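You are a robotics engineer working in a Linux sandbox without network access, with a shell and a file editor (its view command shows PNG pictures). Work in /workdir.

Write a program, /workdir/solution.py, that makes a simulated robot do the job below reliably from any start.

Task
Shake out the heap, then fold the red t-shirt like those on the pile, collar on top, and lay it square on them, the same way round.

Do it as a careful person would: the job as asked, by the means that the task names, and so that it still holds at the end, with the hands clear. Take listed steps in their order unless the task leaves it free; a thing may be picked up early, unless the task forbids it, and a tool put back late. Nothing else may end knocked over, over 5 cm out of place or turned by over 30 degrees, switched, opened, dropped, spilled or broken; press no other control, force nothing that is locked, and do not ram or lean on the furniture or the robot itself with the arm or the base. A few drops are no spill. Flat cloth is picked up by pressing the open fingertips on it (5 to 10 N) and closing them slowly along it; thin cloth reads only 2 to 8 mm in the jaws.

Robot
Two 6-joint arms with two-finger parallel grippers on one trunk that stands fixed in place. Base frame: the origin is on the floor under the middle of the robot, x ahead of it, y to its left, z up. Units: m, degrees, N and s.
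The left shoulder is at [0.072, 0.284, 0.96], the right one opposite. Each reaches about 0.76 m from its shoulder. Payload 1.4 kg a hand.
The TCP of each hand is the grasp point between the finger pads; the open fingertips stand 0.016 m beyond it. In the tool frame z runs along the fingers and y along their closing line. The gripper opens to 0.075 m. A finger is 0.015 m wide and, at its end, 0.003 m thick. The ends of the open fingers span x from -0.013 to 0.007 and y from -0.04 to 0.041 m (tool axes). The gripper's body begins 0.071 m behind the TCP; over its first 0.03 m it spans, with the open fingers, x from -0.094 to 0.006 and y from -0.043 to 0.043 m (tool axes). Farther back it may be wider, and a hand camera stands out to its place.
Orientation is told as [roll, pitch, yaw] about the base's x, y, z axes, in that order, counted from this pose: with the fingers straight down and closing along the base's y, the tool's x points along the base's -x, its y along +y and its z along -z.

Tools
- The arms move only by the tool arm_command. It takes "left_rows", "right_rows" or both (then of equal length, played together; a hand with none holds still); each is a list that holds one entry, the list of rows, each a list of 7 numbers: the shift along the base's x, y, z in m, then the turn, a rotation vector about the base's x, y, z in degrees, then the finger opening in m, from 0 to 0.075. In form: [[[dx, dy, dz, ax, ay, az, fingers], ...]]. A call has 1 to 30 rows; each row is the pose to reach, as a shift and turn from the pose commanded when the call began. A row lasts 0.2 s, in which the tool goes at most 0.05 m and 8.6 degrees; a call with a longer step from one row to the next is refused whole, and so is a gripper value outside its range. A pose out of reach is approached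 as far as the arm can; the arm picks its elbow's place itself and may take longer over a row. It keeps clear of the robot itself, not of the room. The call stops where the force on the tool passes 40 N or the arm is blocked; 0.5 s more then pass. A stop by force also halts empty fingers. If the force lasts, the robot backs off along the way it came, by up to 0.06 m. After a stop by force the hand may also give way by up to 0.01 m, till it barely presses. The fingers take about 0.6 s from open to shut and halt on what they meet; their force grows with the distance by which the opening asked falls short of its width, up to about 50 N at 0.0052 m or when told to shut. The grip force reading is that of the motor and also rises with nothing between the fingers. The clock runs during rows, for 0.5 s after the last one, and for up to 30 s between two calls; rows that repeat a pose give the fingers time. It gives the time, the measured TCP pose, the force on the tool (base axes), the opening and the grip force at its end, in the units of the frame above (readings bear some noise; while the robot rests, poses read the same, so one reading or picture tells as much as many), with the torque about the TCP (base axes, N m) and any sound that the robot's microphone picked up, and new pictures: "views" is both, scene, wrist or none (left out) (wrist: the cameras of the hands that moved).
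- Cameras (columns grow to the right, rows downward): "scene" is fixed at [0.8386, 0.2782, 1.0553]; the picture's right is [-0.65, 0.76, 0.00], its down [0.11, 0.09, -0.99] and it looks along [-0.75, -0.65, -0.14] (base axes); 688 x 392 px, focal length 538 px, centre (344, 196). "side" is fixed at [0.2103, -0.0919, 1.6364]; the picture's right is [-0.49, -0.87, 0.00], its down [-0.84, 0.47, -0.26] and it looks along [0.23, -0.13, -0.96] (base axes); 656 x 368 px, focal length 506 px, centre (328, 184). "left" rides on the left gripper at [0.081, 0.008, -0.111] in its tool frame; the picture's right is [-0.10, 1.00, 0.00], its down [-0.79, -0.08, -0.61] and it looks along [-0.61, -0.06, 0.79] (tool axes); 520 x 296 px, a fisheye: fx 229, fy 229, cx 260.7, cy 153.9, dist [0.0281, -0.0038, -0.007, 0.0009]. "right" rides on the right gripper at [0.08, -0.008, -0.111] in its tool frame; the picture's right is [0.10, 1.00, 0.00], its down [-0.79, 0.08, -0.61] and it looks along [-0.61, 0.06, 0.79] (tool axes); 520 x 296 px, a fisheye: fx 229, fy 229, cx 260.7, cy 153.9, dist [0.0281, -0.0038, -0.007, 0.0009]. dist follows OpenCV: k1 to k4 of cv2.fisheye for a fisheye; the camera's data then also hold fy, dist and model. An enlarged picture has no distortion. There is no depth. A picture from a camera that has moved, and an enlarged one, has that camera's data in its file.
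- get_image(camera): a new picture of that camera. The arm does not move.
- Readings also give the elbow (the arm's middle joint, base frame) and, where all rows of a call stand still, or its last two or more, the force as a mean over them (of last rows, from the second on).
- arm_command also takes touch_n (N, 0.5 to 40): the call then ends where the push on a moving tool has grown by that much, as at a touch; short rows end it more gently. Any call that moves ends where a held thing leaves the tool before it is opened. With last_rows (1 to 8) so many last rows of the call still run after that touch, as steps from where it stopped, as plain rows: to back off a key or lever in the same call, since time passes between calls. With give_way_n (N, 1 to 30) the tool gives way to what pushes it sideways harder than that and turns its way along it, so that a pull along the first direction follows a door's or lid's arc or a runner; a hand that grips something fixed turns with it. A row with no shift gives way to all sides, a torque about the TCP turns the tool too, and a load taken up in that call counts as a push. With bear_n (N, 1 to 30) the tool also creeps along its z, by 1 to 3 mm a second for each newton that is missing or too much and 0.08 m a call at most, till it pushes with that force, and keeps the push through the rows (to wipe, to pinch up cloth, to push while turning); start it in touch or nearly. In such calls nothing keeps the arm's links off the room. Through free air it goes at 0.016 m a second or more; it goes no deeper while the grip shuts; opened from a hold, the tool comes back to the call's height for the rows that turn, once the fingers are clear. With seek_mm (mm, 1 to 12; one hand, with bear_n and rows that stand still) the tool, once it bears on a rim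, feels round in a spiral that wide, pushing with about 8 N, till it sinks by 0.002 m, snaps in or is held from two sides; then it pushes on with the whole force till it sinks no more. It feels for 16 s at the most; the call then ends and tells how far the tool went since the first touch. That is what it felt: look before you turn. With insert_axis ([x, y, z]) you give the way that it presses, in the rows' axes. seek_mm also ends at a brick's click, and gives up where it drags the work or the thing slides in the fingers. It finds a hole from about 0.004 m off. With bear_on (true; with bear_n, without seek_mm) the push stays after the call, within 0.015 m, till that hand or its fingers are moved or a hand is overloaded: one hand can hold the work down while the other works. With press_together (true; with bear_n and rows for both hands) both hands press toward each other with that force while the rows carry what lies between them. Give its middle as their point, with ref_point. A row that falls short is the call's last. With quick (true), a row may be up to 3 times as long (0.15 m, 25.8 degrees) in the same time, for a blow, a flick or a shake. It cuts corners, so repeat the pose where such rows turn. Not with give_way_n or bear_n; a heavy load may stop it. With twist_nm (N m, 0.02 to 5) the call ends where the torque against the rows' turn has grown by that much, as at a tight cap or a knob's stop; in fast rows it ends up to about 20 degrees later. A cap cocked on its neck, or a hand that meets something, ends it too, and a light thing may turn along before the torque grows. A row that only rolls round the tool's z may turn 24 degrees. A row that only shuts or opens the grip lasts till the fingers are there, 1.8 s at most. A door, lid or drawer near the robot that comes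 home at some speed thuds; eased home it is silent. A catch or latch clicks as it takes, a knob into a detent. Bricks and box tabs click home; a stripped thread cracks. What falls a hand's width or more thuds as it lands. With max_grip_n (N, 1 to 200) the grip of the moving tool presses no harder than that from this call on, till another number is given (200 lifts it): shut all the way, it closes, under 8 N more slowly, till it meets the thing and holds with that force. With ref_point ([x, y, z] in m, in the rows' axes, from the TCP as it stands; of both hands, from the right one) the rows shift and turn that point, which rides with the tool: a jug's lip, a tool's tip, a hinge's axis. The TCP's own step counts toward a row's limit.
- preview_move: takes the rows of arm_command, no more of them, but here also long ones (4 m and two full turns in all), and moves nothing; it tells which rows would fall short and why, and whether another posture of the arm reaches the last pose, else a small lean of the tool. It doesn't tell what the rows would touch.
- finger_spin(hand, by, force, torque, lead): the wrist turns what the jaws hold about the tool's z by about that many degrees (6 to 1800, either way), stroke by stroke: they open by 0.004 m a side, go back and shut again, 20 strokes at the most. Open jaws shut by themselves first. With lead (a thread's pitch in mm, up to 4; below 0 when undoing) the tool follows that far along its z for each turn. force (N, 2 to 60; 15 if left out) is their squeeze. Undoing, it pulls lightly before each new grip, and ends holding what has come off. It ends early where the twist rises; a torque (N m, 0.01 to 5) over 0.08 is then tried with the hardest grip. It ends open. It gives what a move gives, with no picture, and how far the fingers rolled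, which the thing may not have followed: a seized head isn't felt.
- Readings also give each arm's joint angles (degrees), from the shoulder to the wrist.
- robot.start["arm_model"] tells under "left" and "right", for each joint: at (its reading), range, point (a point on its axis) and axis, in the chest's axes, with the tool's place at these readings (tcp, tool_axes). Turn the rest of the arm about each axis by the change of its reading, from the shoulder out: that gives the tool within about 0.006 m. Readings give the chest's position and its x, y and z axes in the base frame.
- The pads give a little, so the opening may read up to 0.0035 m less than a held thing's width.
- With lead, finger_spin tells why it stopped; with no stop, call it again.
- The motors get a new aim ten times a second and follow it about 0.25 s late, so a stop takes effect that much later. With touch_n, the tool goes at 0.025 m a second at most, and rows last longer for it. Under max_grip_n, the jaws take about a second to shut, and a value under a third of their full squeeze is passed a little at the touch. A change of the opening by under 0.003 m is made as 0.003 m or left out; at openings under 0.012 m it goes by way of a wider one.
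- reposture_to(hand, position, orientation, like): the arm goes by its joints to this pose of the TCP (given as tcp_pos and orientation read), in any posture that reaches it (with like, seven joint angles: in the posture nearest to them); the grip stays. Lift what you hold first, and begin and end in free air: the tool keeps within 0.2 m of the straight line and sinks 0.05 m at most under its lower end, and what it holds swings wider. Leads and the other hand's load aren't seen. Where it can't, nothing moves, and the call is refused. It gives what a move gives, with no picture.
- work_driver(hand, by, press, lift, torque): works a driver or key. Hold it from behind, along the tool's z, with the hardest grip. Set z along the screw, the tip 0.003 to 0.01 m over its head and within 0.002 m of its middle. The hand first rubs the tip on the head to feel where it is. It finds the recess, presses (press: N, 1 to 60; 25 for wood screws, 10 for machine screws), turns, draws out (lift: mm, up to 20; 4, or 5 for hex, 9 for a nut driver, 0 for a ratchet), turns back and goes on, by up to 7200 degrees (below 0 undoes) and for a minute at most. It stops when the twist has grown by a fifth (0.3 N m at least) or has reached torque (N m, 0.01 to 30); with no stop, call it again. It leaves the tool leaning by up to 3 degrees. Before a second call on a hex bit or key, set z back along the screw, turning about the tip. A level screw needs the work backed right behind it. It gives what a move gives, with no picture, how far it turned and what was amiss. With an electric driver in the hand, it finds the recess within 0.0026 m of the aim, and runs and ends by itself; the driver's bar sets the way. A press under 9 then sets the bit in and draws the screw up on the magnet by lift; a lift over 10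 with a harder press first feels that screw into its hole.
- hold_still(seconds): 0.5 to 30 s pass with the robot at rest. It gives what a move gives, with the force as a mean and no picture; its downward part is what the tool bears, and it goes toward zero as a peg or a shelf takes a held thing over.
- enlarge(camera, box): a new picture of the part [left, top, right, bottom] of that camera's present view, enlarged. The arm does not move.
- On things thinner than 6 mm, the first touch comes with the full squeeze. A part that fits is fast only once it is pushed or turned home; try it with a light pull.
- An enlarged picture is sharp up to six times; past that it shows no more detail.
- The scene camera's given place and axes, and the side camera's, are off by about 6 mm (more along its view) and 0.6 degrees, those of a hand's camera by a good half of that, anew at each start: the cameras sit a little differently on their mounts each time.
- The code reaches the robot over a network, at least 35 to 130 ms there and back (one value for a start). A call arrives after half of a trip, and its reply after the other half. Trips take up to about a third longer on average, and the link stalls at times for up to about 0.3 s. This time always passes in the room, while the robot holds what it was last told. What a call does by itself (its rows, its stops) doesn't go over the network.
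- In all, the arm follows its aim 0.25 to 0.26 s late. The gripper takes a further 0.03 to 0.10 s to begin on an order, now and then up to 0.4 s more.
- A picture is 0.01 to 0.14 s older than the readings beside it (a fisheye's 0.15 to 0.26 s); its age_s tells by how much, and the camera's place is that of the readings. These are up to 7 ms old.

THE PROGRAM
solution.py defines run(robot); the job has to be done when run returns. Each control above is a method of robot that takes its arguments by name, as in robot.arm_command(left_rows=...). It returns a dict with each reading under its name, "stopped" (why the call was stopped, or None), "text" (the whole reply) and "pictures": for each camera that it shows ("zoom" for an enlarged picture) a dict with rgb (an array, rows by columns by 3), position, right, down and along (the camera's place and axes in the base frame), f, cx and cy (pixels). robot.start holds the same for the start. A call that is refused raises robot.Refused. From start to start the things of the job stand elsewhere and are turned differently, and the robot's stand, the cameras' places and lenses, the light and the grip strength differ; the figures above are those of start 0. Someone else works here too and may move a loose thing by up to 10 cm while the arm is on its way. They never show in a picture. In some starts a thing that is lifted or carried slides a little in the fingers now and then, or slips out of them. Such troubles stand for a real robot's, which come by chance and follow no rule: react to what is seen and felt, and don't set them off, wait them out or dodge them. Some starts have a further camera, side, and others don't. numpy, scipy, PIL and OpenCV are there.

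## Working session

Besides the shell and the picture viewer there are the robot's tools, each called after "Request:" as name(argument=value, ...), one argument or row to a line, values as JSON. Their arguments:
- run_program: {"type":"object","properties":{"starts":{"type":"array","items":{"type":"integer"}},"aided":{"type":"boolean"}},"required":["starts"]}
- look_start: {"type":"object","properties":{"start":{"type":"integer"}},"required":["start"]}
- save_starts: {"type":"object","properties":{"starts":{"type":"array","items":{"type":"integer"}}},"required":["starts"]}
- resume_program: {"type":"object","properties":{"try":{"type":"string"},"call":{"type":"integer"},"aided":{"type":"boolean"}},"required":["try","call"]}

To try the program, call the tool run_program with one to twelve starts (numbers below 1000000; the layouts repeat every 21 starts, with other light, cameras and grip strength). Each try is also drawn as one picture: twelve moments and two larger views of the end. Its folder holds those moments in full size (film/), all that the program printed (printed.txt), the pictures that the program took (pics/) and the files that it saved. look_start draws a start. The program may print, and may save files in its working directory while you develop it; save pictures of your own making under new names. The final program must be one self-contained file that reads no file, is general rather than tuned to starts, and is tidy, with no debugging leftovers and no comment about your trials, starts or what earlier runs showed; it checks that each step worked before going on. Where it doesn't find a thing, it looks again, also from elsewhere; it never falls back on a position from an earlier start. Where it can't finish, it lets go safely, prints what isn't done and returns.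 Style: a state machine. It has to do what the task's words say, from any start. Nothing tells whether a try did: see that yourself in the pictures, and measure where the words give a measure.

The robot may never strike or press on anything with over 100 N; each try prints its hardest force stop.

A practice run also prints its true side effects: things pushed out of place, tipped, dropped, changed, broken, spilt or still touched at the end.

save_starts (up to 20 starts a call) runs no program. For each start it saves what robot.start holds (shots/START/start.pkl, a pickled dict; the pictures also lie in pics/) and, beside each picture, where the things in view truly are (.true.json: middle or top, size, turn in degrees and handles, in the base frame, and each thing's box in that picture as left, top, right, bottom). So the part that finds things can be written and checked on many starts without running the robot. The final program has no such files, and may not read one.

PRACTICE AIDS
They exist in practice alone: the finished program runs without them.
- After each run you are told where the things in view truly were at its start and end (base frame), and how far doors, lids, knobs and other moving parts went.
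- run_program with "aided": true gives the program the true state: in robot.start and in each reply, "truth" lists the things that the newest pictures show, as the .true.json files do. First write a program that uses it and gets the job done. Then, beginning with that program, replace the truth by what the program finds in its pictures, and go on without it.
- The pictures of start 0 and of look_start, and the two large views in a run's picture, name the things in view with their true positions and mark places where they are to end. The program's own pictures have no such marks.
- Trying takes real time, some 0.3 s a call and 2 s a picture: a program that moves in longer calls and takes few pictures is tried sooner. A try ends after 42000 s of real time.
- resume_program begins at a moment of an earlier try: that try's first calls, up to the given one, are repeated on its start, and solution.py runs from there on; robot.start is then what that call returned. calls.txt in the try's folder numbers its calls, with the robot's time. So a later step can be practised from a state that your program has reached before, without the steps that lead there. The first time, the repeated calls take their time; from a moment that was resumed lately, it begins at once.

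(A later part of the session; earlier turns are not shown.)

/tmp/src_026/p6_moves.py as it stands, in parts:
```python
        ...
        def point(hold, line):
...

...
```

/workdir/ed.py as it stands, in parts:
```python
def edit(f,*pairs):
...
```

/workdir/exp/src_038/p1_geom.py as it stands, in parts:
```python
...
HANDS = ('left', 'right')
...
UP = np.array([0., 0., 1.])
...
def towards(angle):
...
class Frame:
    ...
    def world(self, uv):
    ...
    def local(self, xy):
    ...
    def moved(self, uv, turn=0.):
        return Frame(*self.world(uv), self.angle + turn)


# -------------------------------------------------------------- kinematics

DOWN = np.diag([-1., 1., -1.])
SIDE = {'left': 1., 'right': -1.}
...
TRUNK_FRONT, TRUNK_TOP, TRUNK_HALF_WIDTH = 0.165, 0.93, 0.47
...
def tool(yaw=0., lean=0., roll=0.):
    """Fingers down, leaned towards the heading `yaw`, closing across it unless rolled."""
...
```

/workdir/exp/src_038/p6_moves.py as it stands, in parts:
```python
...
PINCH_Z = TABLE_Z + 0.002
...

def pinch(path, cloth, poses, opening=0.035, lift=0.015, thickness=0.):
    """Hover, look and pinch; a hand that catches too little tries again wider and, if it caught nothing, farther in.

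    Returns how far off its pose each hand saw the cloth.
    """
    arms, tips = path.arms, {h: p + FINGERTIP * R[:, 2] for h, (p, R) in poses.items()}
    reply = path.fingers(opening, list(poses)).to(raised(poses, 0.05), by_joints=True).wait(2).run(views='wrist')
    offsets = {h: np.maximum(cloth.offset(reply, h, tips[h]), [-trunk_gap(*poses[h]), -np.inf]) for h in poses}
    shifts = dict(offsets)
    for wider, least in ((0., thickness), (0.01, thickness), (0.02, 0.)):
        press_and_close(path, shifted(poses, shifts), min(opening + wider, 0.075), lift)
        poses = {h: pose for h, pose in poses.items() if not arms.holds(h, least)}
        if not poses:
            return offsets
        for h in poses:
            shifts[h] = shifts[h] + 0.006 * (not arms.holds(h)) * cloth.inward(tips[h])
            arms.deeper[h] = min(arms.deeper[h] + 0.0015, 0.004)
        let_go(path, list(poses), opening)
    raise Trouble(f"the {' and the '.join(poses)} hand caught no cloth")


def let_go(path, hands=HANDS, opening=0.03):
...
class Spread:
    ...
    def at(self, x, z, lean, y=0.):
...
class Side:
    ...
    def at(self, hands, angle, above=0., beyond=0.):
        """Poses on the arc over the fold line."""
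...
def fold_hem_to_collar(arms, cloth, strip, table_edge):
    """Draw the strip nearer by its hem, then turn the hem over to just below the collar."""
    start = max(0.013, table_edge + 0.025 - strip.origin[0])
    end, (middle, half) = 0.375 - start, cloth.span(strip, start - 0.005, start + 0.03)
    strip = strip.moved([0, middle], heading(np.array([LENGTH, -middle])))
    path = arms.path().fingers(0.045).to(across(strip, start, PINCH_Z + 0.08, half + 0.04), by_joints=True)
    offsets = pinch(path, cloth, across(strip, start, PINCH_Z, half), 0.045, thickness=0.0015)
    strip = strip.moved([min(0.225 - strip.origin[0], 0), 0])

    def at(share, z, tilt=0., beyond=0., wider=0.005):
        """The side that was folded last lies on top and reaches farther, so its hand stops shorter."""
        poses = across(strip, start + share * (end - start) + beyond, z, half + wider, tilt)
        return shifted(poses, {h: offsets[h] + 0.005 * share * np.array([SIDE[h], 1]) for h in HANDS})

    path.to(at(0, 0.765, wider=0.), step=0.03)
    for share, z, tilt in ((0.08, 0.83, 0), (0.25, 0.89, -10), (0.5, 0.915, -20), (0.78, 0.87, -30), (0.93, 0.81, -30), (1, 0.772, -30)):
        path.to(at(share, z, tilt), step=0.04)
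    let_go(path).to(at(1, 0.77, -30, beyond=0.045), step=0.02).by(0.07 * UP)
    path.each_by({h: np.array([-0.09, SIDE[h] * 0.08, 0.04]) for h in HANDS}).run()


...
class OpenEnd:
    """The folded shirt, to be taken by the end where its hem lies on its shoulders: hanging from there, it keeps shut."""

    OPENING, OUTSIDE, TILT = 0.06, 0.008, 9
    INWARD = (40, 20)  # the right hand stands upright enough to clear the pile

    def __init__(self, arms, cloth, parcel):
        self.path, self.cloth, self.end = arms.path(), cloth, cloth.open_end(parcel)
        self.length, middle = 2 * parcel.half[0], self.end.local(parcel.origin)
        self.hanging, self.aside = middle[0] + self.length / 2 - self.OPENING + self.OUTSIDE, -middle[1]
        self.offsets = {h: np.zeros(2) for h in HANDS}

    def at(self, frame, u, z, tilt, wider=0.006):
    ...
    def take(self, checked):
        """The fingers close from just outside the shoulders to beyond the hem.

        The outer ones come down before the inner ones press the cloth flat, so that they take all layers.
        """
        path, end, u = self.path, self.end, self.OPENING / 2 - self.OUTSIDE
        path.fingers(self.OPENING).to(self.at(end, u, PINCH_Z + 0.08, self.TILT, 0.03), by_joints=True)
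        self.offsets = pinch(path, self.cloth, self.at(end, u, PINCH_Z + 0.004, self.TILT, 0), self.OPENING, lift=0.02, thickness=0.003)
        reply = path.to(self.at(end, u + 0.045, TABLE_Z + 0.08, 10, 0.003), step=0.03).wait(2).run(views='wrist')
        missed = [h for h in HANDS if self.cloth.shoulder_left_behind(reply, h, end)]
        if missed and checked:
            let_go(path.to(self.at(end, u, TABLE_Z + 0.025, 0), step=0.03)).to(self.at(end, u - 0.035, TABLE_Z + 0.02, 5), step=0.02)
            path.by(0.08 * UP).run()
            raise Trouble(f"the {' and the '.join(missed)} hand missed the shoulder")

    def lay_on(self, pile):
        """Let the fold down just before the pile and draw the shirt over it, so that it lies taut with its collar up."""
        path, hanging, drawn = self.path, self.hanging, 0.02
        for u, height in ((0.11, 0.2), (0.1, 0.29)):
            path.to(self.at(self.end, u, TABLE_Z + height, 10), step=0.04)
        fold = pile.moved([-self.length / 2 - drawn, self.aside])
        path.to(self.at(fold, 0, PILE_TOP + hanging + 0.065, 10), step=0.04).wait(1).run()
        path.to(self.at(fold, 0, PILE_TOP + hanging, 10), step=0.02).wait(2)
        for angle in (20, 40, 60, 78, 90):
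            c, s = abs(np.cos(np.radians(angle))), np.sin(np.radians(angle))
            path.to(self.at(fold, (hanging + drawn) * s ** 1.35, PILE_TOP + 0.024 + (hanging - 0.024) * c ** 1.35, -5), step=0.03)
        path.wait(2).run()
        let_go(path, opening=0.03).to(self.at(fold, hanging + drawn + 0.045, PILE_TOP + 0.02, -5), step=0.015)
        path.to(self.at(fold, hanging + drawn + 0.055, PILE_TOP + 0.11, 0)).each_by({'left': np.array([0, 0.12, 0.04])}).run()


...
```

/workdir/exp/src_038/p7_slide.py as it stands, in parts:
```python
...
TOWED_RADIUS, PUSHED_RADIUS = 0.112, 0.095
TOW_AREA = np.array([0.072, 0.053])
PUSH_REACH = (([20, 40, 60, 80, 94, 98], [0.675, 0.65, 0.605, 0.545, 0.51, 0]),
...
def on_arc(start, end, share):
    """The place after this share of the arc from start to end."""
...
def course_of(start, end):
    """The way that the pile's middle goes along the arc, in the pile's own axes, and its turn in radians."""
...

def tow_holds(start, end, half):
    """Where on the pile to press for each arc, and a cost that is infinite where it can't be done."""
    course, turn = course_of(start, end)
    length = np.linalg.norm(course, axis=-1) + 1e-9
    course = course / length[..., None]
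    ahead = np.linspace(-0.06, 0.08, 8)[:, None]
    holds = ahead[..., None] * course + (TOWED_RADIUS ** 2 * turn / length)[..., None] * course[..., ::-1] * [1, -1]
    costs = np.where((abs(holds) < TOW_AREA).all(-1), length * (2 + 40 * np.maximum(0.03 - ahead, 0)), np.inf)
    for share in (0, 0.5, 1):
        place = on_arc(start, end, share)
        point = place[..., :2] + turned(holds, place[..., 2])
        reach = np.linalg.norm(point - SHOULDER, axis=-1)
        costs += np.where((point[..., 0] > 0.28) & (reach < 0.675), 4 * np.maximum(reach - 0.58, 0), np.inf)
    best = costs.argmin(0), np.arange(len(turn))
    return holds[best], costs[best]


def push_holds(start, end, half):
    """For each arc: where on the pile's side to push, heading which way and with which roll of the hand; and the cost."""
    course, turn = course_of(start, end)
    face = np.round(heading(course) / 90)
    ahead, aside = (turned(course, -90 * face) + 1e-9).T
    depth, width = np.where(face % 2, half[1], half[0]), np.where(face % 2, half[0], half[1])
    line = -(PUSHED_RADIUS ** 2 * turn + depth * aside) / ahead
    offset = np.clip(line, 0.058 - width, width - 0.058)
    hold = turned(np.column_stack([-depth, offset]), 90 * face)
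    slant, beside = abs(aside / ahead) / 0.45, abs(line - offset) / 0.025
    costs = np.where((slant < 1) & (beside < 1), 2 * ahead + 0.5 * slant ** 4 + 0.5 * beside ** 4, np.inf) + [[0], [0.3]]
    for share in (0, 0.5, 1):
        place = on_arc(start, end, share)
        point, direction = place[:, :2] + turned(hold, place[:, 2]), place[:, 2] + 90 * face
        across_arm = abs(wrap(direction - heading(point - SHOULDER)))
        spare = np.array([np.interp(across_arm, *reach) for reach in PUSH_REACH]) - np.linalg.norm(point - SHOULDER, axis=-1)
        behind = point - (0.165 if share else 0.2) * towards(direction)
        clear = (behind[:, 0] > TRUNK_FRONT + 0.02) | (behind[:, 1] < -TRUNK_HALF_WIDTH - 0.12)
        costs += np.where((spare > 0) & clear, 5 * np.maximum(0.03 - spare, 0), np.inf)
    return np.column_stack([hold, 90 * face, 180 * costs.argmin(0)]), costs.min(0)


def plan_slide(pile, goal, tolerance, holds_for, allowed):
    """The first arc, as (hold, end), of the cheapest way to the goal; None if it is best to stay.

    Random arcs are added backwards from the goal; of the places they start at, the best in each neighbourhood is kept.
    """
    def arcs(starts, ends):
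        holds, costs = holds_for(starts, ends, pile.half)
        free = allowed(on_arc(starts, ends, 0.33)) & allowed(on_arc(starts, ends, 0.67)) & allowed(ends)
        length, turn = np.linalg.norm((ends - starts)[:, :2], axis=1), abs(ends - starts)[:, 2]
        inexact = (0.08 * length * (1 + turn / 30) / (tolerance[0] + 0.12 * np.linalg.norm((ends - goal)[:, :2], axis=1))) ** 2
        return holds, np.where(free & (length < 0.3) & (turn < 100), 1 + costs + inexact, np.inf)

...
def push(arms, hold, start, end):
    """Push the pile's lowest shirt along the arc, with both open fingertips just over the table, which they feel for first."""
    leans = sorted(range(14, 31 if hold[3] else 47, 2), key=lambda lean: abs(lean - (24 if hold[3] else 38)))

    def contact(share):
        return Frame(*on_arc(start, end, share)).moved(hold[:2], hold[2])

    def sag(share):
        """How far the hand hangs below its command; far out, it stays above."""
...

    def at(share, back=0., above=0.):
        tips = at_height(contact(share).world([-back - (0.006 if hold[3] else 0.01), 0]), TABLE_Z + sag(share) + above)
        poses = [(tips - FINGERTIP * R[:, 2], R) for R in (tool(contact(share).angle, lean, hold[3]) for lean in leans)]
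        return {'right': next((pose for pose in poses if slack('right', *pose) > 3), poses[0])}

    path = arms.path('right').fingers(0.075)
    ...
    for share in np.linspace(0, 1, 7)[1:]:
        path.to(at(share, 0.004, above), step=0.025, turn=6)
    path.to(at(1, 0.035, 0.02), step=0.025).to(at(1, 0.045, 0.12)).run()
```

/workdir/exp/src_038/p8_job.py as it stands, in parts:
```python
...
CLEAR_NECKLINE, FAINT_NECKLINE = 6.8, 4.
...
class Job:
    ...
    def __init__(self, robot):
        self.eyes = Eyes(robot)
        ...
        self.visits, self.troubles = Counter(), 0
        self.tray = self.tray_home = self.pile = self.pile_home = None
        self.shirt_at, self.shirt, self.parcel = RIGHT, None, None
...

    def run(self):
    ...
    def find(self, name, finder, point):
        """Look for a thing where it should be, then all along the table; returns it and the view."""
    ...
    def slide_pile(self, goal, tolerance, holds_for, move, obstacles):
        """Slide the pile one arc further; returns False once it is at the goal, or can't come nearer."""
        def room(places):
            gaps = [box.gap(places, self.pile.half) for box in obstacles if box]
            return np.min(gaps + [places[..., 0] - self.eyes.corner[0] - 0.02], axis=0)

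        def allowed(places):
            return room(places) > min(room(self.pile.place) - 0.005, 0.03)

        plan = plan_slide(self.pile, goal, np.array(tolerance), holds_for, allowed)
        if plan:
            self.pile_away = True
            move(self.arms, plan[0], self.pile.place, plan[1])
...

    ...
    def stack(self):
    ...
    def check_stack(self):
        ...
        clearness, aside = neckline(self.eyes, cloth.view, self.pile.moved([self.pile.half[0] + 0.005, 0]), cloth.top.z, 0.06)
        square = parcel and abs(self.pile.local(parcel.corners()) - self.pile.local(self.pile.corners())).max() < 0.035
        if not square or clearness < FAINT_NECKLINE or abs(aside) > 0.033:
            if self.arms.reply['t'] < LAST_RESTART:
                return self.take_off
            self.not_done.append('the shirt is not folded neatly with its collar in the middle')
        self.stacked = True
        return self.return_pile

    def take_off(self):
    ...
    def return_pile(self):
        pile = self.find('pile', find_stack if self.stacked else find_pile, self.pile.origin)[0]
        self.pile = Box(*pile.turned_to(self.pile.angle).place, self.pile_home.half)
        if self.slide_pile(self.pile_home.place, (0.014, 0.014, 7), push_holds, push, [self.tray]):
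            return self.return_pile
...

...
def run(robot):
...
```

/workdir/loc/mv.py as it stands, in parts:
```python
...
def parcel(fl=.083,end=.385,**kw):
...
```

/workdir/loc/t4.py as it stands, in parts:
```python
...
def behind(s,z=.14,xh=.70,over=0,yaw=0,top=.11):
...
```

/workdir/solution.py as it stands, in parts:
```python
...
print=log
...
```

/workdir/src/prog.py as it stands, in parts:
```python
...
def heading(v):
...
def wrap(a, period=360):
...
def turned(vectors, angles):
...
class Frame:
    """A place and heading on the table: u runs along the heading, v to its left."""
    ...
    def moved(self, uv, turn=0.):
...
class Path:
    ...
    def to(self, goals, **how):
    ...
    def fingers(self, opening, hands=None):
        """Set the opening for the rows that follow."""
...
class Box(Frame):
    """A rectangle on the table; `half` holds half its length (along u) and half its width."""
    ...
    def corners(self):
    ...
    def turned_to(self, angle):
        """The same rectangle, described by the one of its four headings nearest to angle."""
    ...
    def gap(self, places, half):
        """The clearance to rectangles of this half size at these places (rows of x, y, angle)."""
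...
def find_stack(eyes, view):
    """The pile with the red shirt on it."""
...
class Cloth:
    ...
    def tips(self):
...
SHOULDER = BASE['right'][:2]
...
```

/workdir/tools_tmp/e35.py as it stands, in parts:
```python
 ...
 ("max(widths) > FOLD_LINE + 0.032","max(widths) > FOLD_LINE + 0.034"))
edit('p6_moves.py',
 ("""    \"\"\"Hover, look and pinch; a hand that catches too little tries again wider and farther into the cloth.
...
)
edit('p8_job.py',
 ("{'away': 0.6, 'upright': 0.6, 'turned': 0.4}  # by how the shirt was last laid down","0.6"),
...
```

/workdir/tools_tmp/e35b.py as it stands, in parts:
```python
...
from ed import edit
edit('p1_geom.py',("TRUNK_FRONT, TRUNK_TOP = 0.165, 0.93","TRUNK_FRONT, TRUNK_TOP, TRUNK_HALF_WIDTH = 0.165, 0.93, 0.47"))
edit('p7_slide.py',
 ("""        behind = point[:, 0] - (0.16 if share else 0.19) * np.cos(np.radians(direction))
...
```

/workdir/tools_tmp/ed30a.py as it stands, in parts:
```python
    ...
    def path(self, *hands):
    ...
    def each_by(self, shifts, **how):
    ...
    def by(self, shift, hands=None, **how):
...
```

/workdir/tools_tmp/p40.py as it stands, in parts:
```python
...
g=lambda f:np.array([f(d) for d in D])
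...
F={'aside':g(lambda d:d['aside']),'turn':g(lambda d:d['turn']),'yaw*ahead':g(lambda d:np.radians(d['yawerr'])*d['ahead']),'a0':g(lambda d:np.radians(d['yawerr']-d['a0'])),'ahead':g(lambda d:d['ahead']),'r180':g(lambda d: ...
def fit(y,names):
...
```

```bash
cd /workdir; cat /tmp/r3.py; python3 /tmp/r3.py 038:224,038:225,038:232,038:233,038:234,038:239,038:240,038:241,038:243,038:245,038:246,038:254 4
```

```text
"""r3.py RUN:N,... : the stack as check_stack sees it"""
import sys,os; sys.path.insert(0,'/workdir')
from tops import *
ims=[]
for spec in sys.argv[1].split(','):
    run,s=spec.split(':'); R=f'{run}_start{s}'; txt=open(f'/workdir/runs/{R}/log.txt').read().split('\n'); n=0; st=''; todo=[]; pile=None; fresh=False
    for l in txt:
        if l.startswith('#'): n=int(l[1:].split()[0])
        if l.startswith('=='): st=l.split()[1]
        if '> lay_on_pile' in l and st=='stack': a=[float(x) for x in re.findall(r'-?\d+\.?\d*',l.split('Box')[-1])]; pile=Box(*a[:3],np.array(a[3:])/2); fresh=True
        if 'find_parcel' in l and st=='check_stack' and fresh: todo.append((n,pile)); fresh=False
    L=load(R)
    for (call,pile),(n,E,v) in zip(todo,surveys(R,[c for c,_ in todo]) if todo else ()):
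        c=Cloth(E,v,PILE_TOP+.014); P=find_parcel(c.top); x,y=pile.origin
        top=E.top(v,c.top.z,(x-.16,x+.16,y-.14,y+.14),.0009); im=picture(top)
        cv2.polylines(im,[px(top,pile.corners())],True,(255,0,0),1)
        T={t['name'][:10]:t for t in L[n][3].get('truth',[])}; red=T.get('red t-shir'); o=''
        if red: cv2.circle(im,tuple(px(top,red['neck'])),3,(0,255,255),-1); o=f"true neck {pile.local(red['neck'])} top {red['top_z']}"
        z=L[n+1] if n+1<len(L) and L[n+1][1]=='enlarge' else None
        E.enlarged=(lambda v,p:View(z[3]['pictures']['zoom'],v.hand,v.reply).correct(v.turn,v.shift)) if z else lambda v,p:v
        o+=' zoom %d neckline %.1f v %.3f'%(bool(z),*neckline(E,v,pile.moved([pile.half[0]+.005,0]),PILE_TOP+.014,.05))
        if P:
            P=P.turned_to(pile.angle); cv2.polylines(im,[px(top,P.corners())],True,(0,255,0),1)
            print(s,'size',2*P.half,'off',pile.local(P.origin),'turn %.0f'%(P.angle-pile.angle),'corners %.3f'%abs(pile.local(P.corners())-pile.local(pile.corners())).max(),'out %.3f'%outside(pile.corners(),c.outline).max(),o)
        else: print(s,'no box',o)
        cv2.putText(im,f"{s} #{n}",(2,11),0,.4,(255,0,0),1); ims.append(im)
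sheet(ims,int(sys.argv[2]) if len(sys.argv)>2 else 5)
224 size [0.203 0.174] off [-0.003  0.013] turn 2 corners 0.018 out 0.026  zoom 1 neckline 7.0 v 0.016
225 size [0.203 0.174] off [ 0.01  -0.009] turn 6 corners 0.024 out 0.024  zoom 1 neckline 6.0 v -0.002
232 size [0.2   0.178] off [ 0.02  -0.002] turn 2 corners 0.025 out 0.021  zoom 1 neckline 5.3 v -0.002
233 size [0.209 0.18 ] off [ 0.005 -0.006] turn 4 corners 0.015 out 0.015  zoom 1 neckline 5.5 v 0.008
234 size [0.203 0.185] off [0.003 0.002] turn 2 corners 0.018 out 0.019  zoom 1 neckline 6.7 v -0.008
239 size [0.2   0.166] off [0.    0.003] turn 0 corners 0.007 out 0.003  zoom 1 neckline 7.1 v -0.020
240 size [0.204 0.178] off [0.005 0.003] turn -4 corners 0.012 out 0.011  zoom 1 neckline 6.0 v 0.024
241 size [0.207 0.186] off [ 0.006 -0.001] turn -1 corners 0.013 out 0.021  zoom 1 neckline 6.2 v -0.012
243 size [0.204 0.191] off [ 0.001 -0.   ] turn -0 corners 0.010 out 0.012  zoom 1 neckline 4.4 v 0.000
245 size [0.198 0.169] off [-0.011  0.008] turn 4 corners 0.018 out 0.018  zoom 1 neckline 6.0 v 0.008
246 size [0.202 0.178] off [-0.006 -0.012] turn 12 corners 0.037 out 0.031  zoom 1 neckline 5.0 v 0.012
254 size [0.201 0.173] off [ 0.007 -0.   ] turn -2 corners 0.012 out 0.011  zoom 1 neckline 7.0 v 0.008
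```

View /workdir/view/a.jpg

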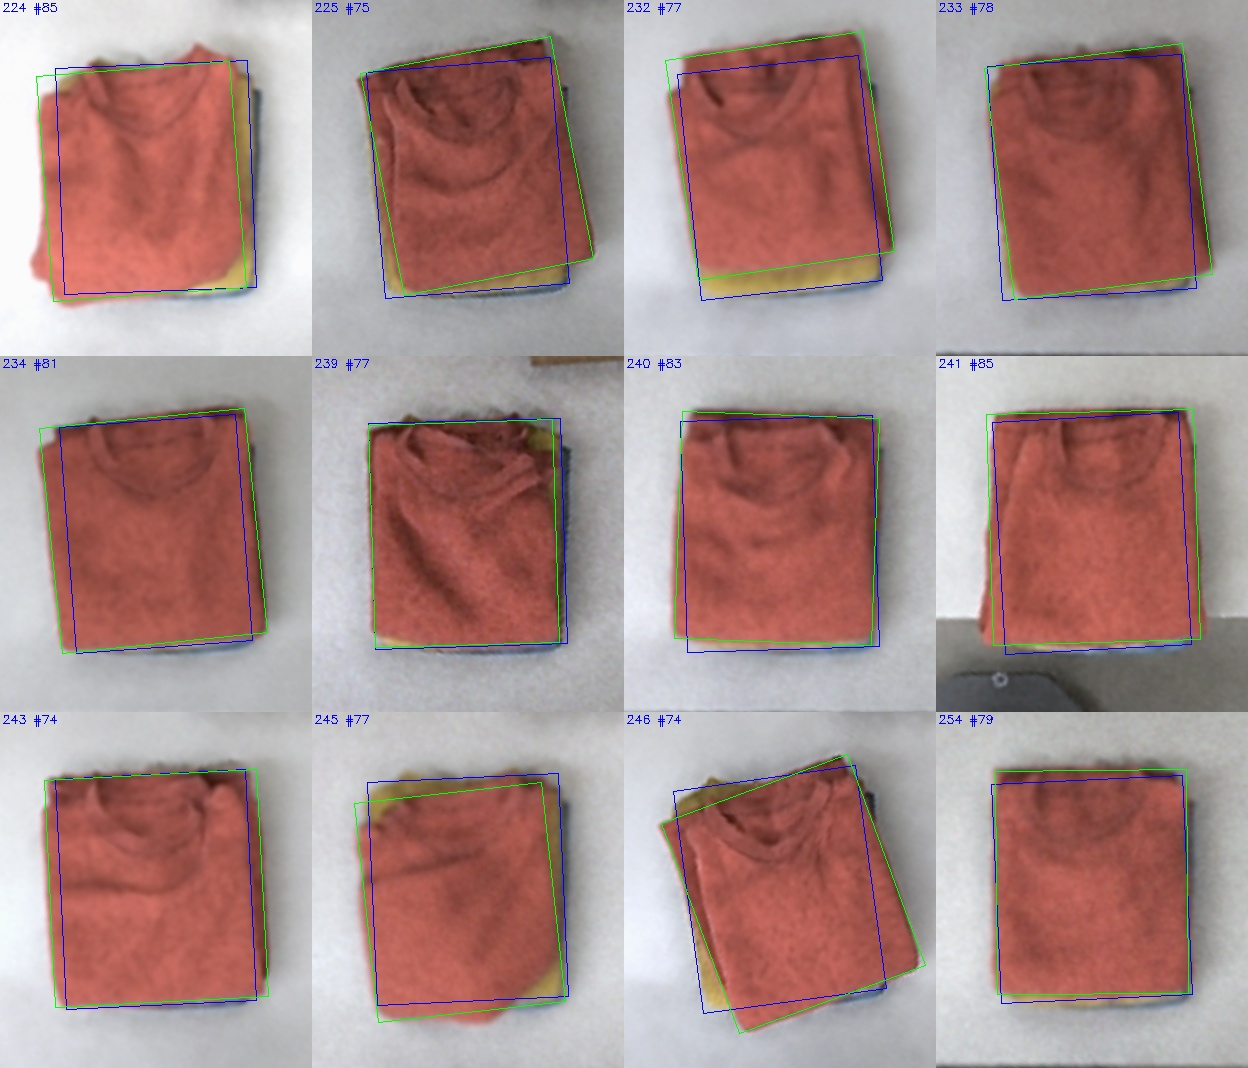

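```bash
cd /workdir; cat >> /tmp/p40.py <<'E'
print('----')
def cp(d): return Frame(*d['end']).moved(turned(np.array([-d['depth'],d['offset']]),d['face']),d['face'])
F['across']=g(lambda d:np.radians(wrap(cp(d).angle-heading(cp(d).origin-SHOULDER)))); F['reach']=g(lambda d:np.linalg.norm(cp(d).origin-SHOULDER))-.5; F['absturn']=abs(F['turn']); F['sinx']=abs(np.sin(F['across']))
yy=g(lambda d:d['r1'][0]-d['depth'])
for names in(['one','across'],['one','sinx'],['one','sinx','turn'],['one','reach','turn'],['one','offset'],['one','turn','absturn'],['one','turn','ahead'],['one','turn','ahead','sinx','yaw']): fit(yy,names)
E
python3 /tmp/p40.py | sed -n '/----/,$p' | sed 's/np.float64//g'
sed -i "s/'out %.3f'%outside(pile.corners(),c.outline).max(),o)/'out %.3f'%outside(pile.corners(),c.outline).max(),'cut',(1000*c.depth(P.corners())).round(),'own %.3f'%outside(P.corners(),c.outline).max(),o)/" /tmp/r3.py
python3 /tmp/r3.py 038:224,038:225,038:232,038:233,038:234,038:239,038:240,038:241,038:243,038:245,038:246,038:254,037:190,037:191,037:192,037:197,037:198,037:199,037:201,037:203,037:204,037:211,037:219,037:222 6 | cut -c1-150
```

```text
----
{'one': (0.006), 'across': (0.007)} rms 0.0105 max 0.031
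{'one': (0.014), 'sinx': (-0.018)} rms 0.0101 max 0.028
{'one': (0.011), 'sinx': (-0.012), 'turn': (0.026)} rms 0.0091 max 0.021
{'one': (0.003), 'reach': (0.03), 'turn': (0.035)} rms 0.0093 max 0.021
{'one': (0.001), 'offset': (-0.101)} rms 0.0109 max 0.030
{'one': (-0.0), 'turn': (0.037), 'absturn': (0.019)} rms 0.0093 max 0.023
{'one': (0.013), 'turn': (0.029), 'ahead': (-0.063)} rms 0.0082 max 0.017
{'one': (0.015), 'turn': (0.027), 'ahead': (-0.057), 'sinx': (-0.004), 'yaw': (-0.0)} rms 0.0082 max 0.017
224 size [0.203 0.174] off [-0.003  0.013] turn 2 corners 0.018 out 0.026 cut [-24.   3. -21.  -5.] own 0.015  zoom 1 neckline 7.0 v 0.016
225 size [0.203 0.174] off [ 0.01  -0.009] turn 6 corners 0.024 out 0.024 cut [ -5. -10.  -6.  -8.] own 0.003  zoom 1 neckline 6.0 v -0.002
232 size [0.2   0.178] off [ 0.02  -0.002] turn 2 corners 0.025 out 0.021 cut [ -5.  -9. -18. -12.] own 0.003  zoom 1 neckline 5.3 v -0.002
233 size [0.209 0.18 ] off [ 0.005 -0.006] turn 4 corners 0.015 out 0.015 cut [ -7.  -7. -15. -10.] own 0.004  zoom 1 neckline 5.5 v 0.008
234 size [0.203 0.185] off [0.003 0.002] turn 2 corners 0.018 out 0.019 cut [ -5.  -5. -16.  -7.] own 0.002  zoom 1 neckline 6.7 v -0.008
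239 size [0.2   0.166] off [0.    0.003] turn 0 corners 0.007 out 0.003 cut [ -4. -25.  -7. -13.] own 0.004  zoom 1 neckline 7.1 v -0.020
240 size [0.204 0.178] off [0.005 0.003] turn -4 corners 0.012 out 0.011 cut [ -9.  -6. -11.  -6.] own 0.003  zoom 1 neckline 6.0 v 0.024
241 size [0.207 0.186] off [ 0.006 -0.001] turn -1 corners 0.013 out 0.021 cut [ -4. -10. -11.  -0.] own 0.011  zoom 1 neckline 6.2 v -0.012
243 size [0.204 0.191] off [ 0.001 -0.   ] turn -0 corners 0.010 out 0.012 cut [ -8. -11.  -7.  -8.] own 0.003  zoom 1 neckline 4.4 v 0.000
245 size [0.198 0.169] off [-0.011  0.008] turn 4 corners 0.018 out 0.018 cut [-32.   3. -23. -11.] own 0.010  zoom 1 neckline 6.0 v 0.008
246 size [0.202 0.178] off [-0.006 -0.012] turn 12 corners 0.037 out 0.031 cut [-8. -7. -2. -7.] own 0.003  zoom 1 neckline 5.0 v 0.012
254 size [0.201 0.173] off [ 0.007 -0.   ] turn -2 corners 0.012 out 0.011 cut [ -6. -14.  -5.  -6.] own 0.002  zoom 1 neckline 7.0 v 0.008
190 size [0.218 0.204] off [-0.011 -0.003] turn 16 corners 0.049 out 0.038 cut [-24. -21. -24. -33.] own 0.010  zoom 1 neckline 2.3 v 0.006
191 size [0.191 0.187] off [ 0.005 -0.009] turn 8 corners 0.028 out 0.025 cut [-12. -20.  -3.  -9.] own 0.009  zoom 1 neckline 8.0 v -0.018
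192 size [0.193 0.194] off [ 0.009 -0.009] turn 8 corners 0.038 out 0.043 cut [-28. -22.  -4. -22.] own 0.023  zoom 1 neckline 3.7 v -0.014
197 size [0.263 0.211] off [-0.033 -0.027] turn 12 corners 0.081 out 0.067 cut [-54. -38.  -4. -62.] own 0.006  zoom 1 neckline 3.1 v 0.020
198 size [0.192 0.18 ] off [0.029 0.003] turn -7 corners 0.048 out 0.028 cut [ -8.  -5. -21. -12.] own 0.008  zoom 1 neckline 6.3 v 0.008
199 size [0.237 0.214] off [ 0.007 -0.021] turn 17 corners 0.075 out 0.061 cut [-34. -42.  -6. -44.] own 0.005  zoom 1 neckline 3.7 v -0.022
201 size [0.201 0.189] off [ 0.02  -0.007] turn 16 corners 0.052 out 0.031 cut [-27. -15. -18. -14.] own 0.012  zoom 1 neckline 4.6 v 0.018
203 size [0.205 0.177] off [ 0.019 -0.016] turn 23 corners 0.059 out 0.040 cut [-19. -31. -33.  -8.] own 0.014  zoom 1 neckline 3.6 v 0.046
204 size [0.203 0.188] off [ 0.013 -0.007] turn 5 corners 0.027 out 0.026 cut [-25. -21.  -9. -18.] own 0.010  zoom 1 neckline 3.4 v 0.012
211 size [0.198 0.179] off [ 0.022 -0.003] turn 2 corners 0.031 out 0.026 cut [-14. -19. -14.  -4.] own 0.012  zoom 1 neckline 5.4 v 0.012
219 size [0.206 0.194] off [ 0.017 -0.001] turn 18 corners 0.047 out 0.026 cut [-22. -20. -30.  -9.] own 0.009  zoom 1 neckline 4.4 v 0.028
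222 size [0.168 0.188] off [ 0.037 -0.004] turn 3 corners 0.063 out 0.026 cut [-20.  -8.  -5.  -2.] own 0.008  zoom 1 neckline 5.7 v 0.000
```

```bash
cd /workdir; cat ed.py; python3 - <<'E'
from ed import edit
edit('p6_moves.py',
("def pinch(path, cloth, poses, opening=0.035, lift=0.015, thickness=0.):","def pinch(path, cloth, poses, opening=0.035, lift=0.015, thickness=0., side_by_side=False):"),
("""    Returns how far off its pose each hand saw the cloth.
""","""    Returns how far off its pose each hand saw the cloth; hands that are side by side share what they saw.
"""),
("""    shifts = dict(offsets)
""","""    if side_by_side:
        offsets = dict.fromkeys(poses, np.mean(list(offsets.values()), 0))
    shifts = dict(offsets)
"""),
("0.045, thickness=0.0015)","0.045, thickness=0.0015, side_by_side=True)"),
("""    let_go(path).to(at(1, 0.77, -30, beyond=0.045), step=0.02).by(0.07 * UP)
    path.each_by({h: np.array([-0.09, SIDE[h] * 0.08, 0.04]) for h in HANDS}).run()
""","""    let_go(path).run()
    path.to(at(1, 0.77, -30, beyond=0.055), step=0.02).run()
    path.by(0.07 * UP).each_by({h: np.array([-0.09, SIDE[h] * 0.08, 0.04]) for h in HANDS}).run()
"""),
("""    OPENING, OUTSIDE, TILT = 0.06, 0.008, 9
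""","""    OUTSIDE = 0.008
"""),
("""        self.hanging, self.aside = middle[0] + self.length / 2 - self.OPENING + self.OUTSIDE, -middle[1]
""","""        self.opening = np.interp(self.length, [0.212, 0.219], [0.06, 0.075])  # the longer it is, the farther back its hem ends
        self.hanging, self.aside = middle[0] + self.length / 2 - self.opening + self.OUTSIDE, -middle[1]
"""),
("""        path, end, u = self.path, self.end, self.OPENING / 2 - self.OUTSIDE
        path.fingers(self.OPENING).to(self.at(end, u, PINCH_Z + 0.08, self.TILT, 0.03), by_joints=True)
        self.offsets = pinch(path, self.cloth, self.at(end, u, PINCH_Z + 0.004, self.TILT, 0), self.OPENING, lift=0.02, thickness=0.003)
""","""        path, end, u, tilt = self.path, self.end, self.opening / 2 - self.OUTSIDE, 0.53 / self.opening
        path.fingers(self.opening).to(self.at(end, u, PINCH_Z + 0.08, tilt, 0.03), by_joints=True)
        poses = self.at(end, u, PINCH_Z + 0.004, tilt, 0)
        self.offsets = pinch(path, self.cloth, poses, self.opening, lift=0.02, thickness=0.003, side_by_side=True)
"""),
("fold = pile.moved([-self.length / 2 - drawn, self.aside])","fold = pile.moved([-self.length / 2 - drawn - 0.003, self.aside + 0.002], -1.5)"),
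)
edit('p7_slide.py',
("TOW_AREA = ","SIDE_SLIP = 1.15  # how far pushing fingertips slip along the pile for each metre that it goes sideways\nTOW_AREA = "),
("def tow_holds(start, end, half):","def tow_holds(start, end, half, table_edge):"),
("(point[..., 0] > 0.28) & (reach < 0.675)","(point[..., 0] > max(0.28, table_edge)) & (reach < 0.675)"),
(("def push_holds(","    for share in (0, 0.5, 1):\n        place = on_arc(start, end, share)\n        point, direction"),
'''def push_holds(start, end, half, table_edge):
    """For each arc: where on the pile's side to push, heading which way, with which roll and slip of the hand; and the cost."""
    course, turn = course_of(start, end)
    face = np.round(heading(course) / 90)
    ahead, aside = (turned(course, -90 * face) + 1e-9).T
    depth, width = np.where(face % 2, half[1], half[0]), np.where(face % 2, half[0], half[1])
    line, slip = -(PUSHED_RADIUS ** 2 * turn + depth * aside) / ahead, SIDE_SLIP * aside
    room = width - 0.055 - abs(slip) / 2
    offset = np.clip(line, -room, room)
    hold = turned(np.column_stack([-depth, offset]), 90 * face)
    slant, beside = abs(aside / ahead) / 0.21, abs(line - offset) / 0.025
    costs = np.where((slant < 1) & (beside < 1), 2 * ahead + 0.5 * slant ** 4 + 0.5 * beside ** 4, np.inf) + [[0], [0.3]]
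'''),
("""        behind = point - (0.165 if share else 0.2) * towards(direction)
        clear = (behind[:, 0] > TRUNK_FRONT + 0.02) | (behind[:, 1] < -TRUNK_HALF_WIDTH - 0.12)
        costs += np.where((spare > 0) & clear, 5 * np.maximum(0.03 - spare, 0), np.inf)
    return np.column_stack([hold, 90 * face, 180 * costs.argmin(0)]), costs.min(0)
""","""        tips, wrist = (point - (back + 0.035 * (share == 0)) * towards(direction) for back in (0.01, 0.165))
        clear = (wrist[:, 0] > TRUNK_FRONT + 0.02) | (wrist[:, 1] < -TRUNK_HALF_WIDTH - 0.12)
        costs += np.where((spare > 0) & clear & (tips[:, 0] > table_edge), 5 * np.maximum(0.03 - spare, 0), np.inf)
    return np.column_stack([hold, 90 * face, 180 * costs.argmin(0), slip]), costs.min(0)
"""),
("def plan_slide(pile, goal, tolerance, holds_for, allowed):","def plan_slide(pile, goal, tolerance, holds_for, obstacles, table_edge):"),
('''    def arcs(starts, ends):
        holds, costs = holds_for(starts, ends, pile.half)
        free = allowed(on_arc(starts, ends, 0.33)) & allowed(on_arc(starts, ends, 0.67)) & allowed(ends)
''','''    def room(places):
        return np.min([box.gap(places, pile.half) for box in obstacles] + [places[..., 0] - table_edge - 0.02], axis=0)

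    def arcs(starts, ends):
        holds, costs = holds_for(starts, ends, pile.half, table_edge)
        free = np.min([room(on_arc(starts, ends, share)) for share in (0.33, 0.67, 1)], 0) > min(room(pile.place) - 0.005, 0.03)
'''),
("""    leans = sorted(range(14, 31 if hold[3] else 47, 2), key=lambda lean: abs(lean - (24 if hold[3] else 38)))

    def contact(share):
        return Frame(*on_arc(start, end, share)).moved(hold[:2], hold[2])
""","""    direction, roll, slip = hold[2:]
    leans = sorted(range(14, 31 if roll else 47, 2), key=lambda lean: abs(lean - (24 if roll else 38)))

    def contact(share):
        return Frame(*on_arc(start, end, share)).moved(hold[:2], direction).moved([0, slip * (share - 0.5)])
"""),
("(0.006 if hold[3] else 0.01)","(0.006 if roll else 0.01)"),
("tool(contact(share).angle, lean, hold[3])","tool(contact(share).angle, lean, roll)"),
("path.to(at(share, 0.004, above), step=0.025, turn=6)","path.to(at(share, 0.005 + 0.025 * share * np.radians(end[2] - start[2]), above), step=0.025, turn=6)"),
)
edit('p8_job.py',
(("        def room(places):","        if plan:\n"),
"""        plan = plan_slide(self.pile, goal, np.array(tolerance), holds_for, [box for box in obstacles if box], self.eyes.corner[0])
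"""),
("""        square = parcel and abs(self.pile.local(parcel.corners()) - self.pile.local(self.pile.corners())).max() < 0.035
        if not square or clearness < FAINT_NECKLINE or abs(aside) > 0.033:
""","""        square = parcel and abs(self.pile.local(parcel.corners()) - self.pile.local(self.pile.corners())).max() < 0.035
        whole = square and cloth.depth(parcel.corners()[[0, 3]]).min() > -0.02
        if not whole or clearness < FAINT_NECKLINE or abs(aside) > 0.033:
"""),
("""        self.stacked = True
        return self.return_pile
""","""        stack = find_stack(self.eyes, cloth.view)
        self.stacked, self.under_stack = True, self.pile.seen_from(stack.turned_to(self.pile.angle) if stack else self.pile)
        return self.return_pile
"""),
("""        pile = self.find('pile', find_stack if self.stacked else find_pile, self.pile.origin)[0]
        self.pile = Box(*pile.turned_to(self.pile.angle).place, self.pile_home.half)
""","""        pile = self.find('pile', find_stack if self.stacked else find_pile, self.pile.origin)[0].turned_to(self.pile.angle)
        self.pile = Box(*(pile.moved(*self.under_stack) if self.stacked else pile).place, self.pile_home.half)
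"""),
("self.tray = self.tray_home = self.pile = self.pile_home = None","self.tray = self.tray_home = self.pile = self.pile_home = self.under_stack = None"),
)
edit('p1_geom.py',
("""        return Frame(*self.world(uv), self.angle + turn)
""","""        return Frame(*self.world(uv), self.angle + turn)

    def seen_from(self, frame):
        \"\"\"The shift and turn that move the other frame onto this one.\"\"\"
        return frame.local(self.origin), wrap(self.angle - frame.angle)
"""))
E
python3 build.py; grep -h 'plan_slide' runs/038_start233/log.txt | cut -c1-200; for r in 031 034 036 037 038; do for f in runs/${r}_start*/log.txt; do s=$(echo $f | sed 's/.*start\([0-9]*\).*/\1/'); echo -n "$((s%21)) $s "; grep -m1 'find_pile' $f | sed 's/.*Box//' | tr '\n' ' '; grep 'find_tray' $f | sed -n 2p | sed 's/.*Box//' | tr '\n' ' '; grep -m1 'fold_hem' $f | awk '{print $NF}' | tr '\n' ' '; echo; done; done | sort -n | awk 'NF>8' | cut -c1-130
```

```text
def edit(f,*pairs):
    f='/workdir/src/'+f; s=open(f).read()
    for a,b in pairs:
        if isinstance(a,tuple): i=s.index(a[0]); j=s.index(a[1],i) if a[1] else len(s); s=s[:i]+b+s[j:]
        else:
            assert a in s,(f,a); s=s.replace(a,b)
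    open(f,'w').write(s)
    plan_slide Box([  0.551  -0.841 -30.369] [0.211 0.175]) [ 0.415 -0.215  0.   ] [0.025 0.02  8.   ] . . -> ([-0.062  0.05 ], [  0.437  -0.576 -27.837])
    plan_slide Box([  0.447  -0.584 -21.583] [0.211 0.175]) [ 0.415 -0.215  0.   ] [0.025 0.02  8.   ] . . -> ([0.013 0.044], [ 0.447 -0.393 -2.524])
    plan_slide Box([ 0.443 -0.407  5.747] [0.211 0.175]) [ 0.415 -0.215  0.   ] [0.025 0.02  8.   ] . . -> ([-0.009  0.039], [ 0.415 -0.217  0.865])
    plan_slide Box([ 0.417 -0.223  3.51 ] [0.211 0.175]) [ 0.415 -0.215  0.   ] [0.025 0.02  8.   ] . . -> None
    plan_slide Box([ 0.422 -0.229  7.416] [0.211 0.175]) [  0.551  -0.841 -30.369] [0.014 0.014 7.   ] . . -> ([ -0.008   0.087 -90.    180.   ], [ 0.481 -0.522  0.305])
    plan_slide Box([ 0.465 -0.524  6.968] [0.211 0.175]) [  0.551  -0.841 -30.369] [0.014 0.014 7.   ] . . -> ([  0.029   0.087 -90.      0.   ], [  0.412  -0.744 -26.268])
    plan_slide Box([  0.434  -0.728 -18.488] [0.211 0.175]) [  0.551  -0.841 -30.369] [0.014 0.014 7.   ] . . -> ([-0.105  0.029 -0.     0.   ], [  0.553  -0.835 -28.916])
    plan_slide Box([  0.578  -0.817 -20.322] [0.211 0.175]) [  0.551  -0.841 -30.369] [0.014 0.014 7.   ] . . -> None
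0 105 ([ 0.458 -0.656  2.588] [0.201 0.17 ]) ([ 0.775 -0.374  2.937] [0.249 0.194]) 0.293 
0 126 ([ 0.459 -0.658  2.751] [0.203 0.172]) ([ 0.782 -0.373  3.06 ] [0.253 0.197]) 0.294 
0 168 ([ 0.464 -0.663  2.992] [0.204 0.172]) ([ 0.793 -0.377  3.138] [0.254 0.197]) 0.298 
1 106 ([ 0.463 -0.749 21.65 ] [0.205 0.164]) ([ 0.794 -0.375  3.572] [0.253 0.194]) 0.250 
1 127 ([ 0.46  -0.749 21.662] [0.207 0.167]) ([ 0.8   -0.374  4.664] [0.258 0.197]) 0.245 
1 190 ([ 0.461 -0.749 21.537] [0.204 0.165]) ([ 0.8   -0.379  4.137] [0.255 0.195]) 0.249 
1 211 ([ 0.461 -0.753 21.47 ] [0.208 0.167]) ([ 0.805 -0.378  2.866] [0.26  0.198]) 0.244 
1 232 ([ 0.459 -0.744 21.634] [0.204 0.164]) ([ 0.792 -0.375  2.168] [0.253 0.194]) 0.245 
2 170 ([ 0.547 -0.834 59.255] [0.175 0.214]) ([ 0.791 -0.365  5.802] [0.259 0.199]) 0.243 
2 191 ([ 0.544 -0.832 59.596] [0.173 0.21 ]) ([ 0.781 -0.369  5.703] [0.254 0.196]) 0.243 
2 233 ([ 0.551 -0.841 59.631] [0.175 0.211]) ([ 0.799 -0.369  5.108] [0.261 0.198]) 0.246 
2 254 ([ 0.55  -0.834 58.965] [0.172 0.197]) ([ 0.786 -0.364  5.423] [0.255 0.195]) 0.244 
3 108 ([ 0.562 -0.806 27.415] [0.207 0.162]) ([ 0.802 -0.374  5.005] [0.261 0.198]) 0.251 
3 192 ([ 0.558 -0.807 27.737] [0.206 0.161]) ([ 0.787 -0.38   3.687] [0.255 0.197]) 0.249 
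3 234 ([ 0.555 -0.801 27.613] [0.204 0.159]) ([ 0.777 -0.372  4.091] [0.252 0.196]) 0.248 
4 109 ([ 0.547 -0.795 21.027] [0.202 0.161]) ([ 0.573  0.068 77.601] [0.254 0.195]) 0.342 
4 130 ([ 0.553 -0.807 21.151] [0.206 0.166]) ([ 0.574  0.06  77.318] [0.256 0.196]) 0.347 
4 172 ([ 0.549 -0.798 21.076] [0.203 0.162]) ([ 0.571  0.071 77.841] [0.255 0.195]) 0.343 
5 110 ([ 0.505 -0.777 28.747] [0.207 0.164]) ([ 0.57   0.069 79.035] [0.254 0.194]) 0.303 
6 111 ([ 0.784 -0.376  3.641] [0.253 0.195]) 0.298 
7 133 ([ 0.454 -0.756 78.959] [0.169 0.201]) ([ 0.741 -0.374  3.229] [0.256 0.197]) 0.196 
7 175 ([ 0.456 -0.762 79.08 ] [0.17  0.203]) ([ 0.745 -0.378  3.669] [0.258 0.198]) 0.196 
8 134 ([ 0.4   -0.652 70.87 ] [0.174 0.204]) ([ 0.748 -0.379  4.195] [0.257 0.197]) 0.201 
8 176 ([ 0.397 -0.647 71.059] [0.173 0.203]) ([ 0.732 -0.379  4.264] [0.253 0.196]) 0.200 
8 197 ([ 0.401 -0.651 71.171] [0.174 0.204]) ([ 0.741 -0.379  4.08 ] [0.256 0.198]) 0.202 
8 239 ([ 0.396 -0.647 71.46 ] [0.173 0.203]) ([ 0.731 -0.374  4.306] [0.255 0.196]) 0.198 
9 135 ([ 0.62  -0.711 67.274] [0.176 0.211]) ([ 0.814 -0.373  4.808] [0.263 0.2  ]) 0.251 
9 177 ([ 0.613 -0.703 66.556] [0.173 0.206]) ([ 0.806 -0.369  4.671] [0.258 0.196]) 0.247 
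9 198 ([ 0.617 -0.709 66.292] [0.174 0.207]) ([ 0.804 -0.373  4.872] [0.258 0.197]) 0.250 
9 219 ([ 0.628 -0.717 66.264] [0.176 0.197]) ([ 0.813 -0.374  4.339] [0.263 0.199]) 0.251 
9 240 ([ 0.616 -0.709 66.474] [0.173 0.208]) ([ 0.801 -0.371  4.964] [0.258 0.196]) 0.248 
10 115 ([ 0.551 -0.803 84.174] [0.165 0.195]) ([ 0.57   0.069 80.015] [0.251 0.192]) 0.350 
10 136 ([ 0.542 -0.801 84.408] [0.165 0.206]) ([ 0.566  0.07  80.162] [0.251 0.192]) 0.347 
10 178 ([ 0.55  -0.801 84.344] [0.164 0.193]) ([ 0.566  0.076 79.98 ] [0.251 0.192]) 0.350 
10 199 ([ 0.537 -0.803 84.481] [0.166 0.207]) ([ 0.569  0.067 80.118] [0.255 0.194]) 0.342 
10 241 ([ 0.549 -0.808 84.039] [0.168 0.209]) ([ 0.558  0.066 80.16 ] [0.256 0.196]) 0.352 
11 116 ([ 0.781 -0.365  4.422] [0.248 0.193]) 0.303 
11 179 ([ 0.671 -0.716  5.437] [0.209 0.167]) ([ 0.792 -0.374  3.715] [0.254 0.197]) 0.294 
12 138 ([ 0.432 -0.693 23.031] [0.209 0.172]) ([ 0.738 -0.376  1.723] [0.256 0.198]) 0.194 
12 201 ([ 0.434 -0.685 23.498] [0.206 0.17 ]) ([ 0.74  -0.369  1.564] [0.255 0.197]) 0.199 
12 222 ([ 0.437 -0.694 23.44 ] [0.208 0.17 ]) ([ 0.753 -0.376  1.786] [0.259 0.197]) 0.199 
12 243 ([ 0.437 -0.696 23.229] [0.208 0.171]) ([ 0.744 -0.377  1.604] [0.257 0.198]) 0.200 
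13 139 ([ 0.568 -0.635 21.374] [0.197 0.167]) ([ 0.803 -0.377  4.703] [0.256 0.196]) 0.250 
13 181 ([ 0.572 -0.639 21.586] [0.198 0.167]) ([ 0.811 -0.383  3.941] [0.257 0.196]) 0.252 
14 119 ([ 0.451 -0.724 75.123] [0.171 0.202]) ([ 0.748 -0.374  4.742] [0.257 0.197]) 0.198 
14 182 ([ 0.446 -0.721 74.958] [0.172 0.203]) ([ 0.736 -0.373  5.119] [0.255 0.197]) 0.193 
14 203 ([ 0.449 -0.725 75.291] [0.17  0.199]) ([ 0.737 -0.379  4.221] [0.25  0.194]) 0.198 
14 224 ([ 0.446 -0.73  75.311] [0.173 0.204]) ([ 0.745 -0.381  4.786] [0.259 0.198]) 0.190 
14 245 ([ 0.449 -0.729 75.488] [0.172 0.201]) ([ 0.753 -0.375  4.658] [0.26  0.197]) 0.194 
15 204 ([ 0.531 -0.739 19.56 ] [0.203 0.166]) ([ 0.741 -0.373  3.419] [0.256 0.197]) 0.196 
15 225 ([ 0.533 -0.74  19.842] [0.204 0.166]) ([ 0.74  -0.375  3.618] [0.255 0.197]) 0.198 
15 246 ([ 0.536 -0.741 19.436] [0.202 0.166]) ([ 0.746 -0.374  3.268] [0.254 0.195]) 0.203 
16 121 ([ 0.583 -0.817 30.509] [0.205 0.16 ]) ([ 0.796 -0.38   2.349] [0.256 0.194]) 0.248 
16 184 ([ 0.589 -0.815 31.066] [0.205 0.16 ]) ([ 0.8   -0.375  2.155] [0.257 0.195]) 0.255 
17 143 ([ 0.415 -0.732 82.874] [0.17  0.205]) ([ 0.809 -0.365  3.773] [0.259 0.197]) 0.248 
18 144 ([ 0.554  0.058 77.616] [0.253 0.193]) 0.399 
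20 125 ([ 0.605 -0.745 79.327] [0.174 0.21 ]) ([ 0.81  -0.378  4.301] [0.256 0.198]) 0.297 
20 146 ([ 0.609 -0.741 78.808] [0.174 0.213]) ([ 0.806 -0.376  1.922] [0.261 0.2  ]) 0.301 
```

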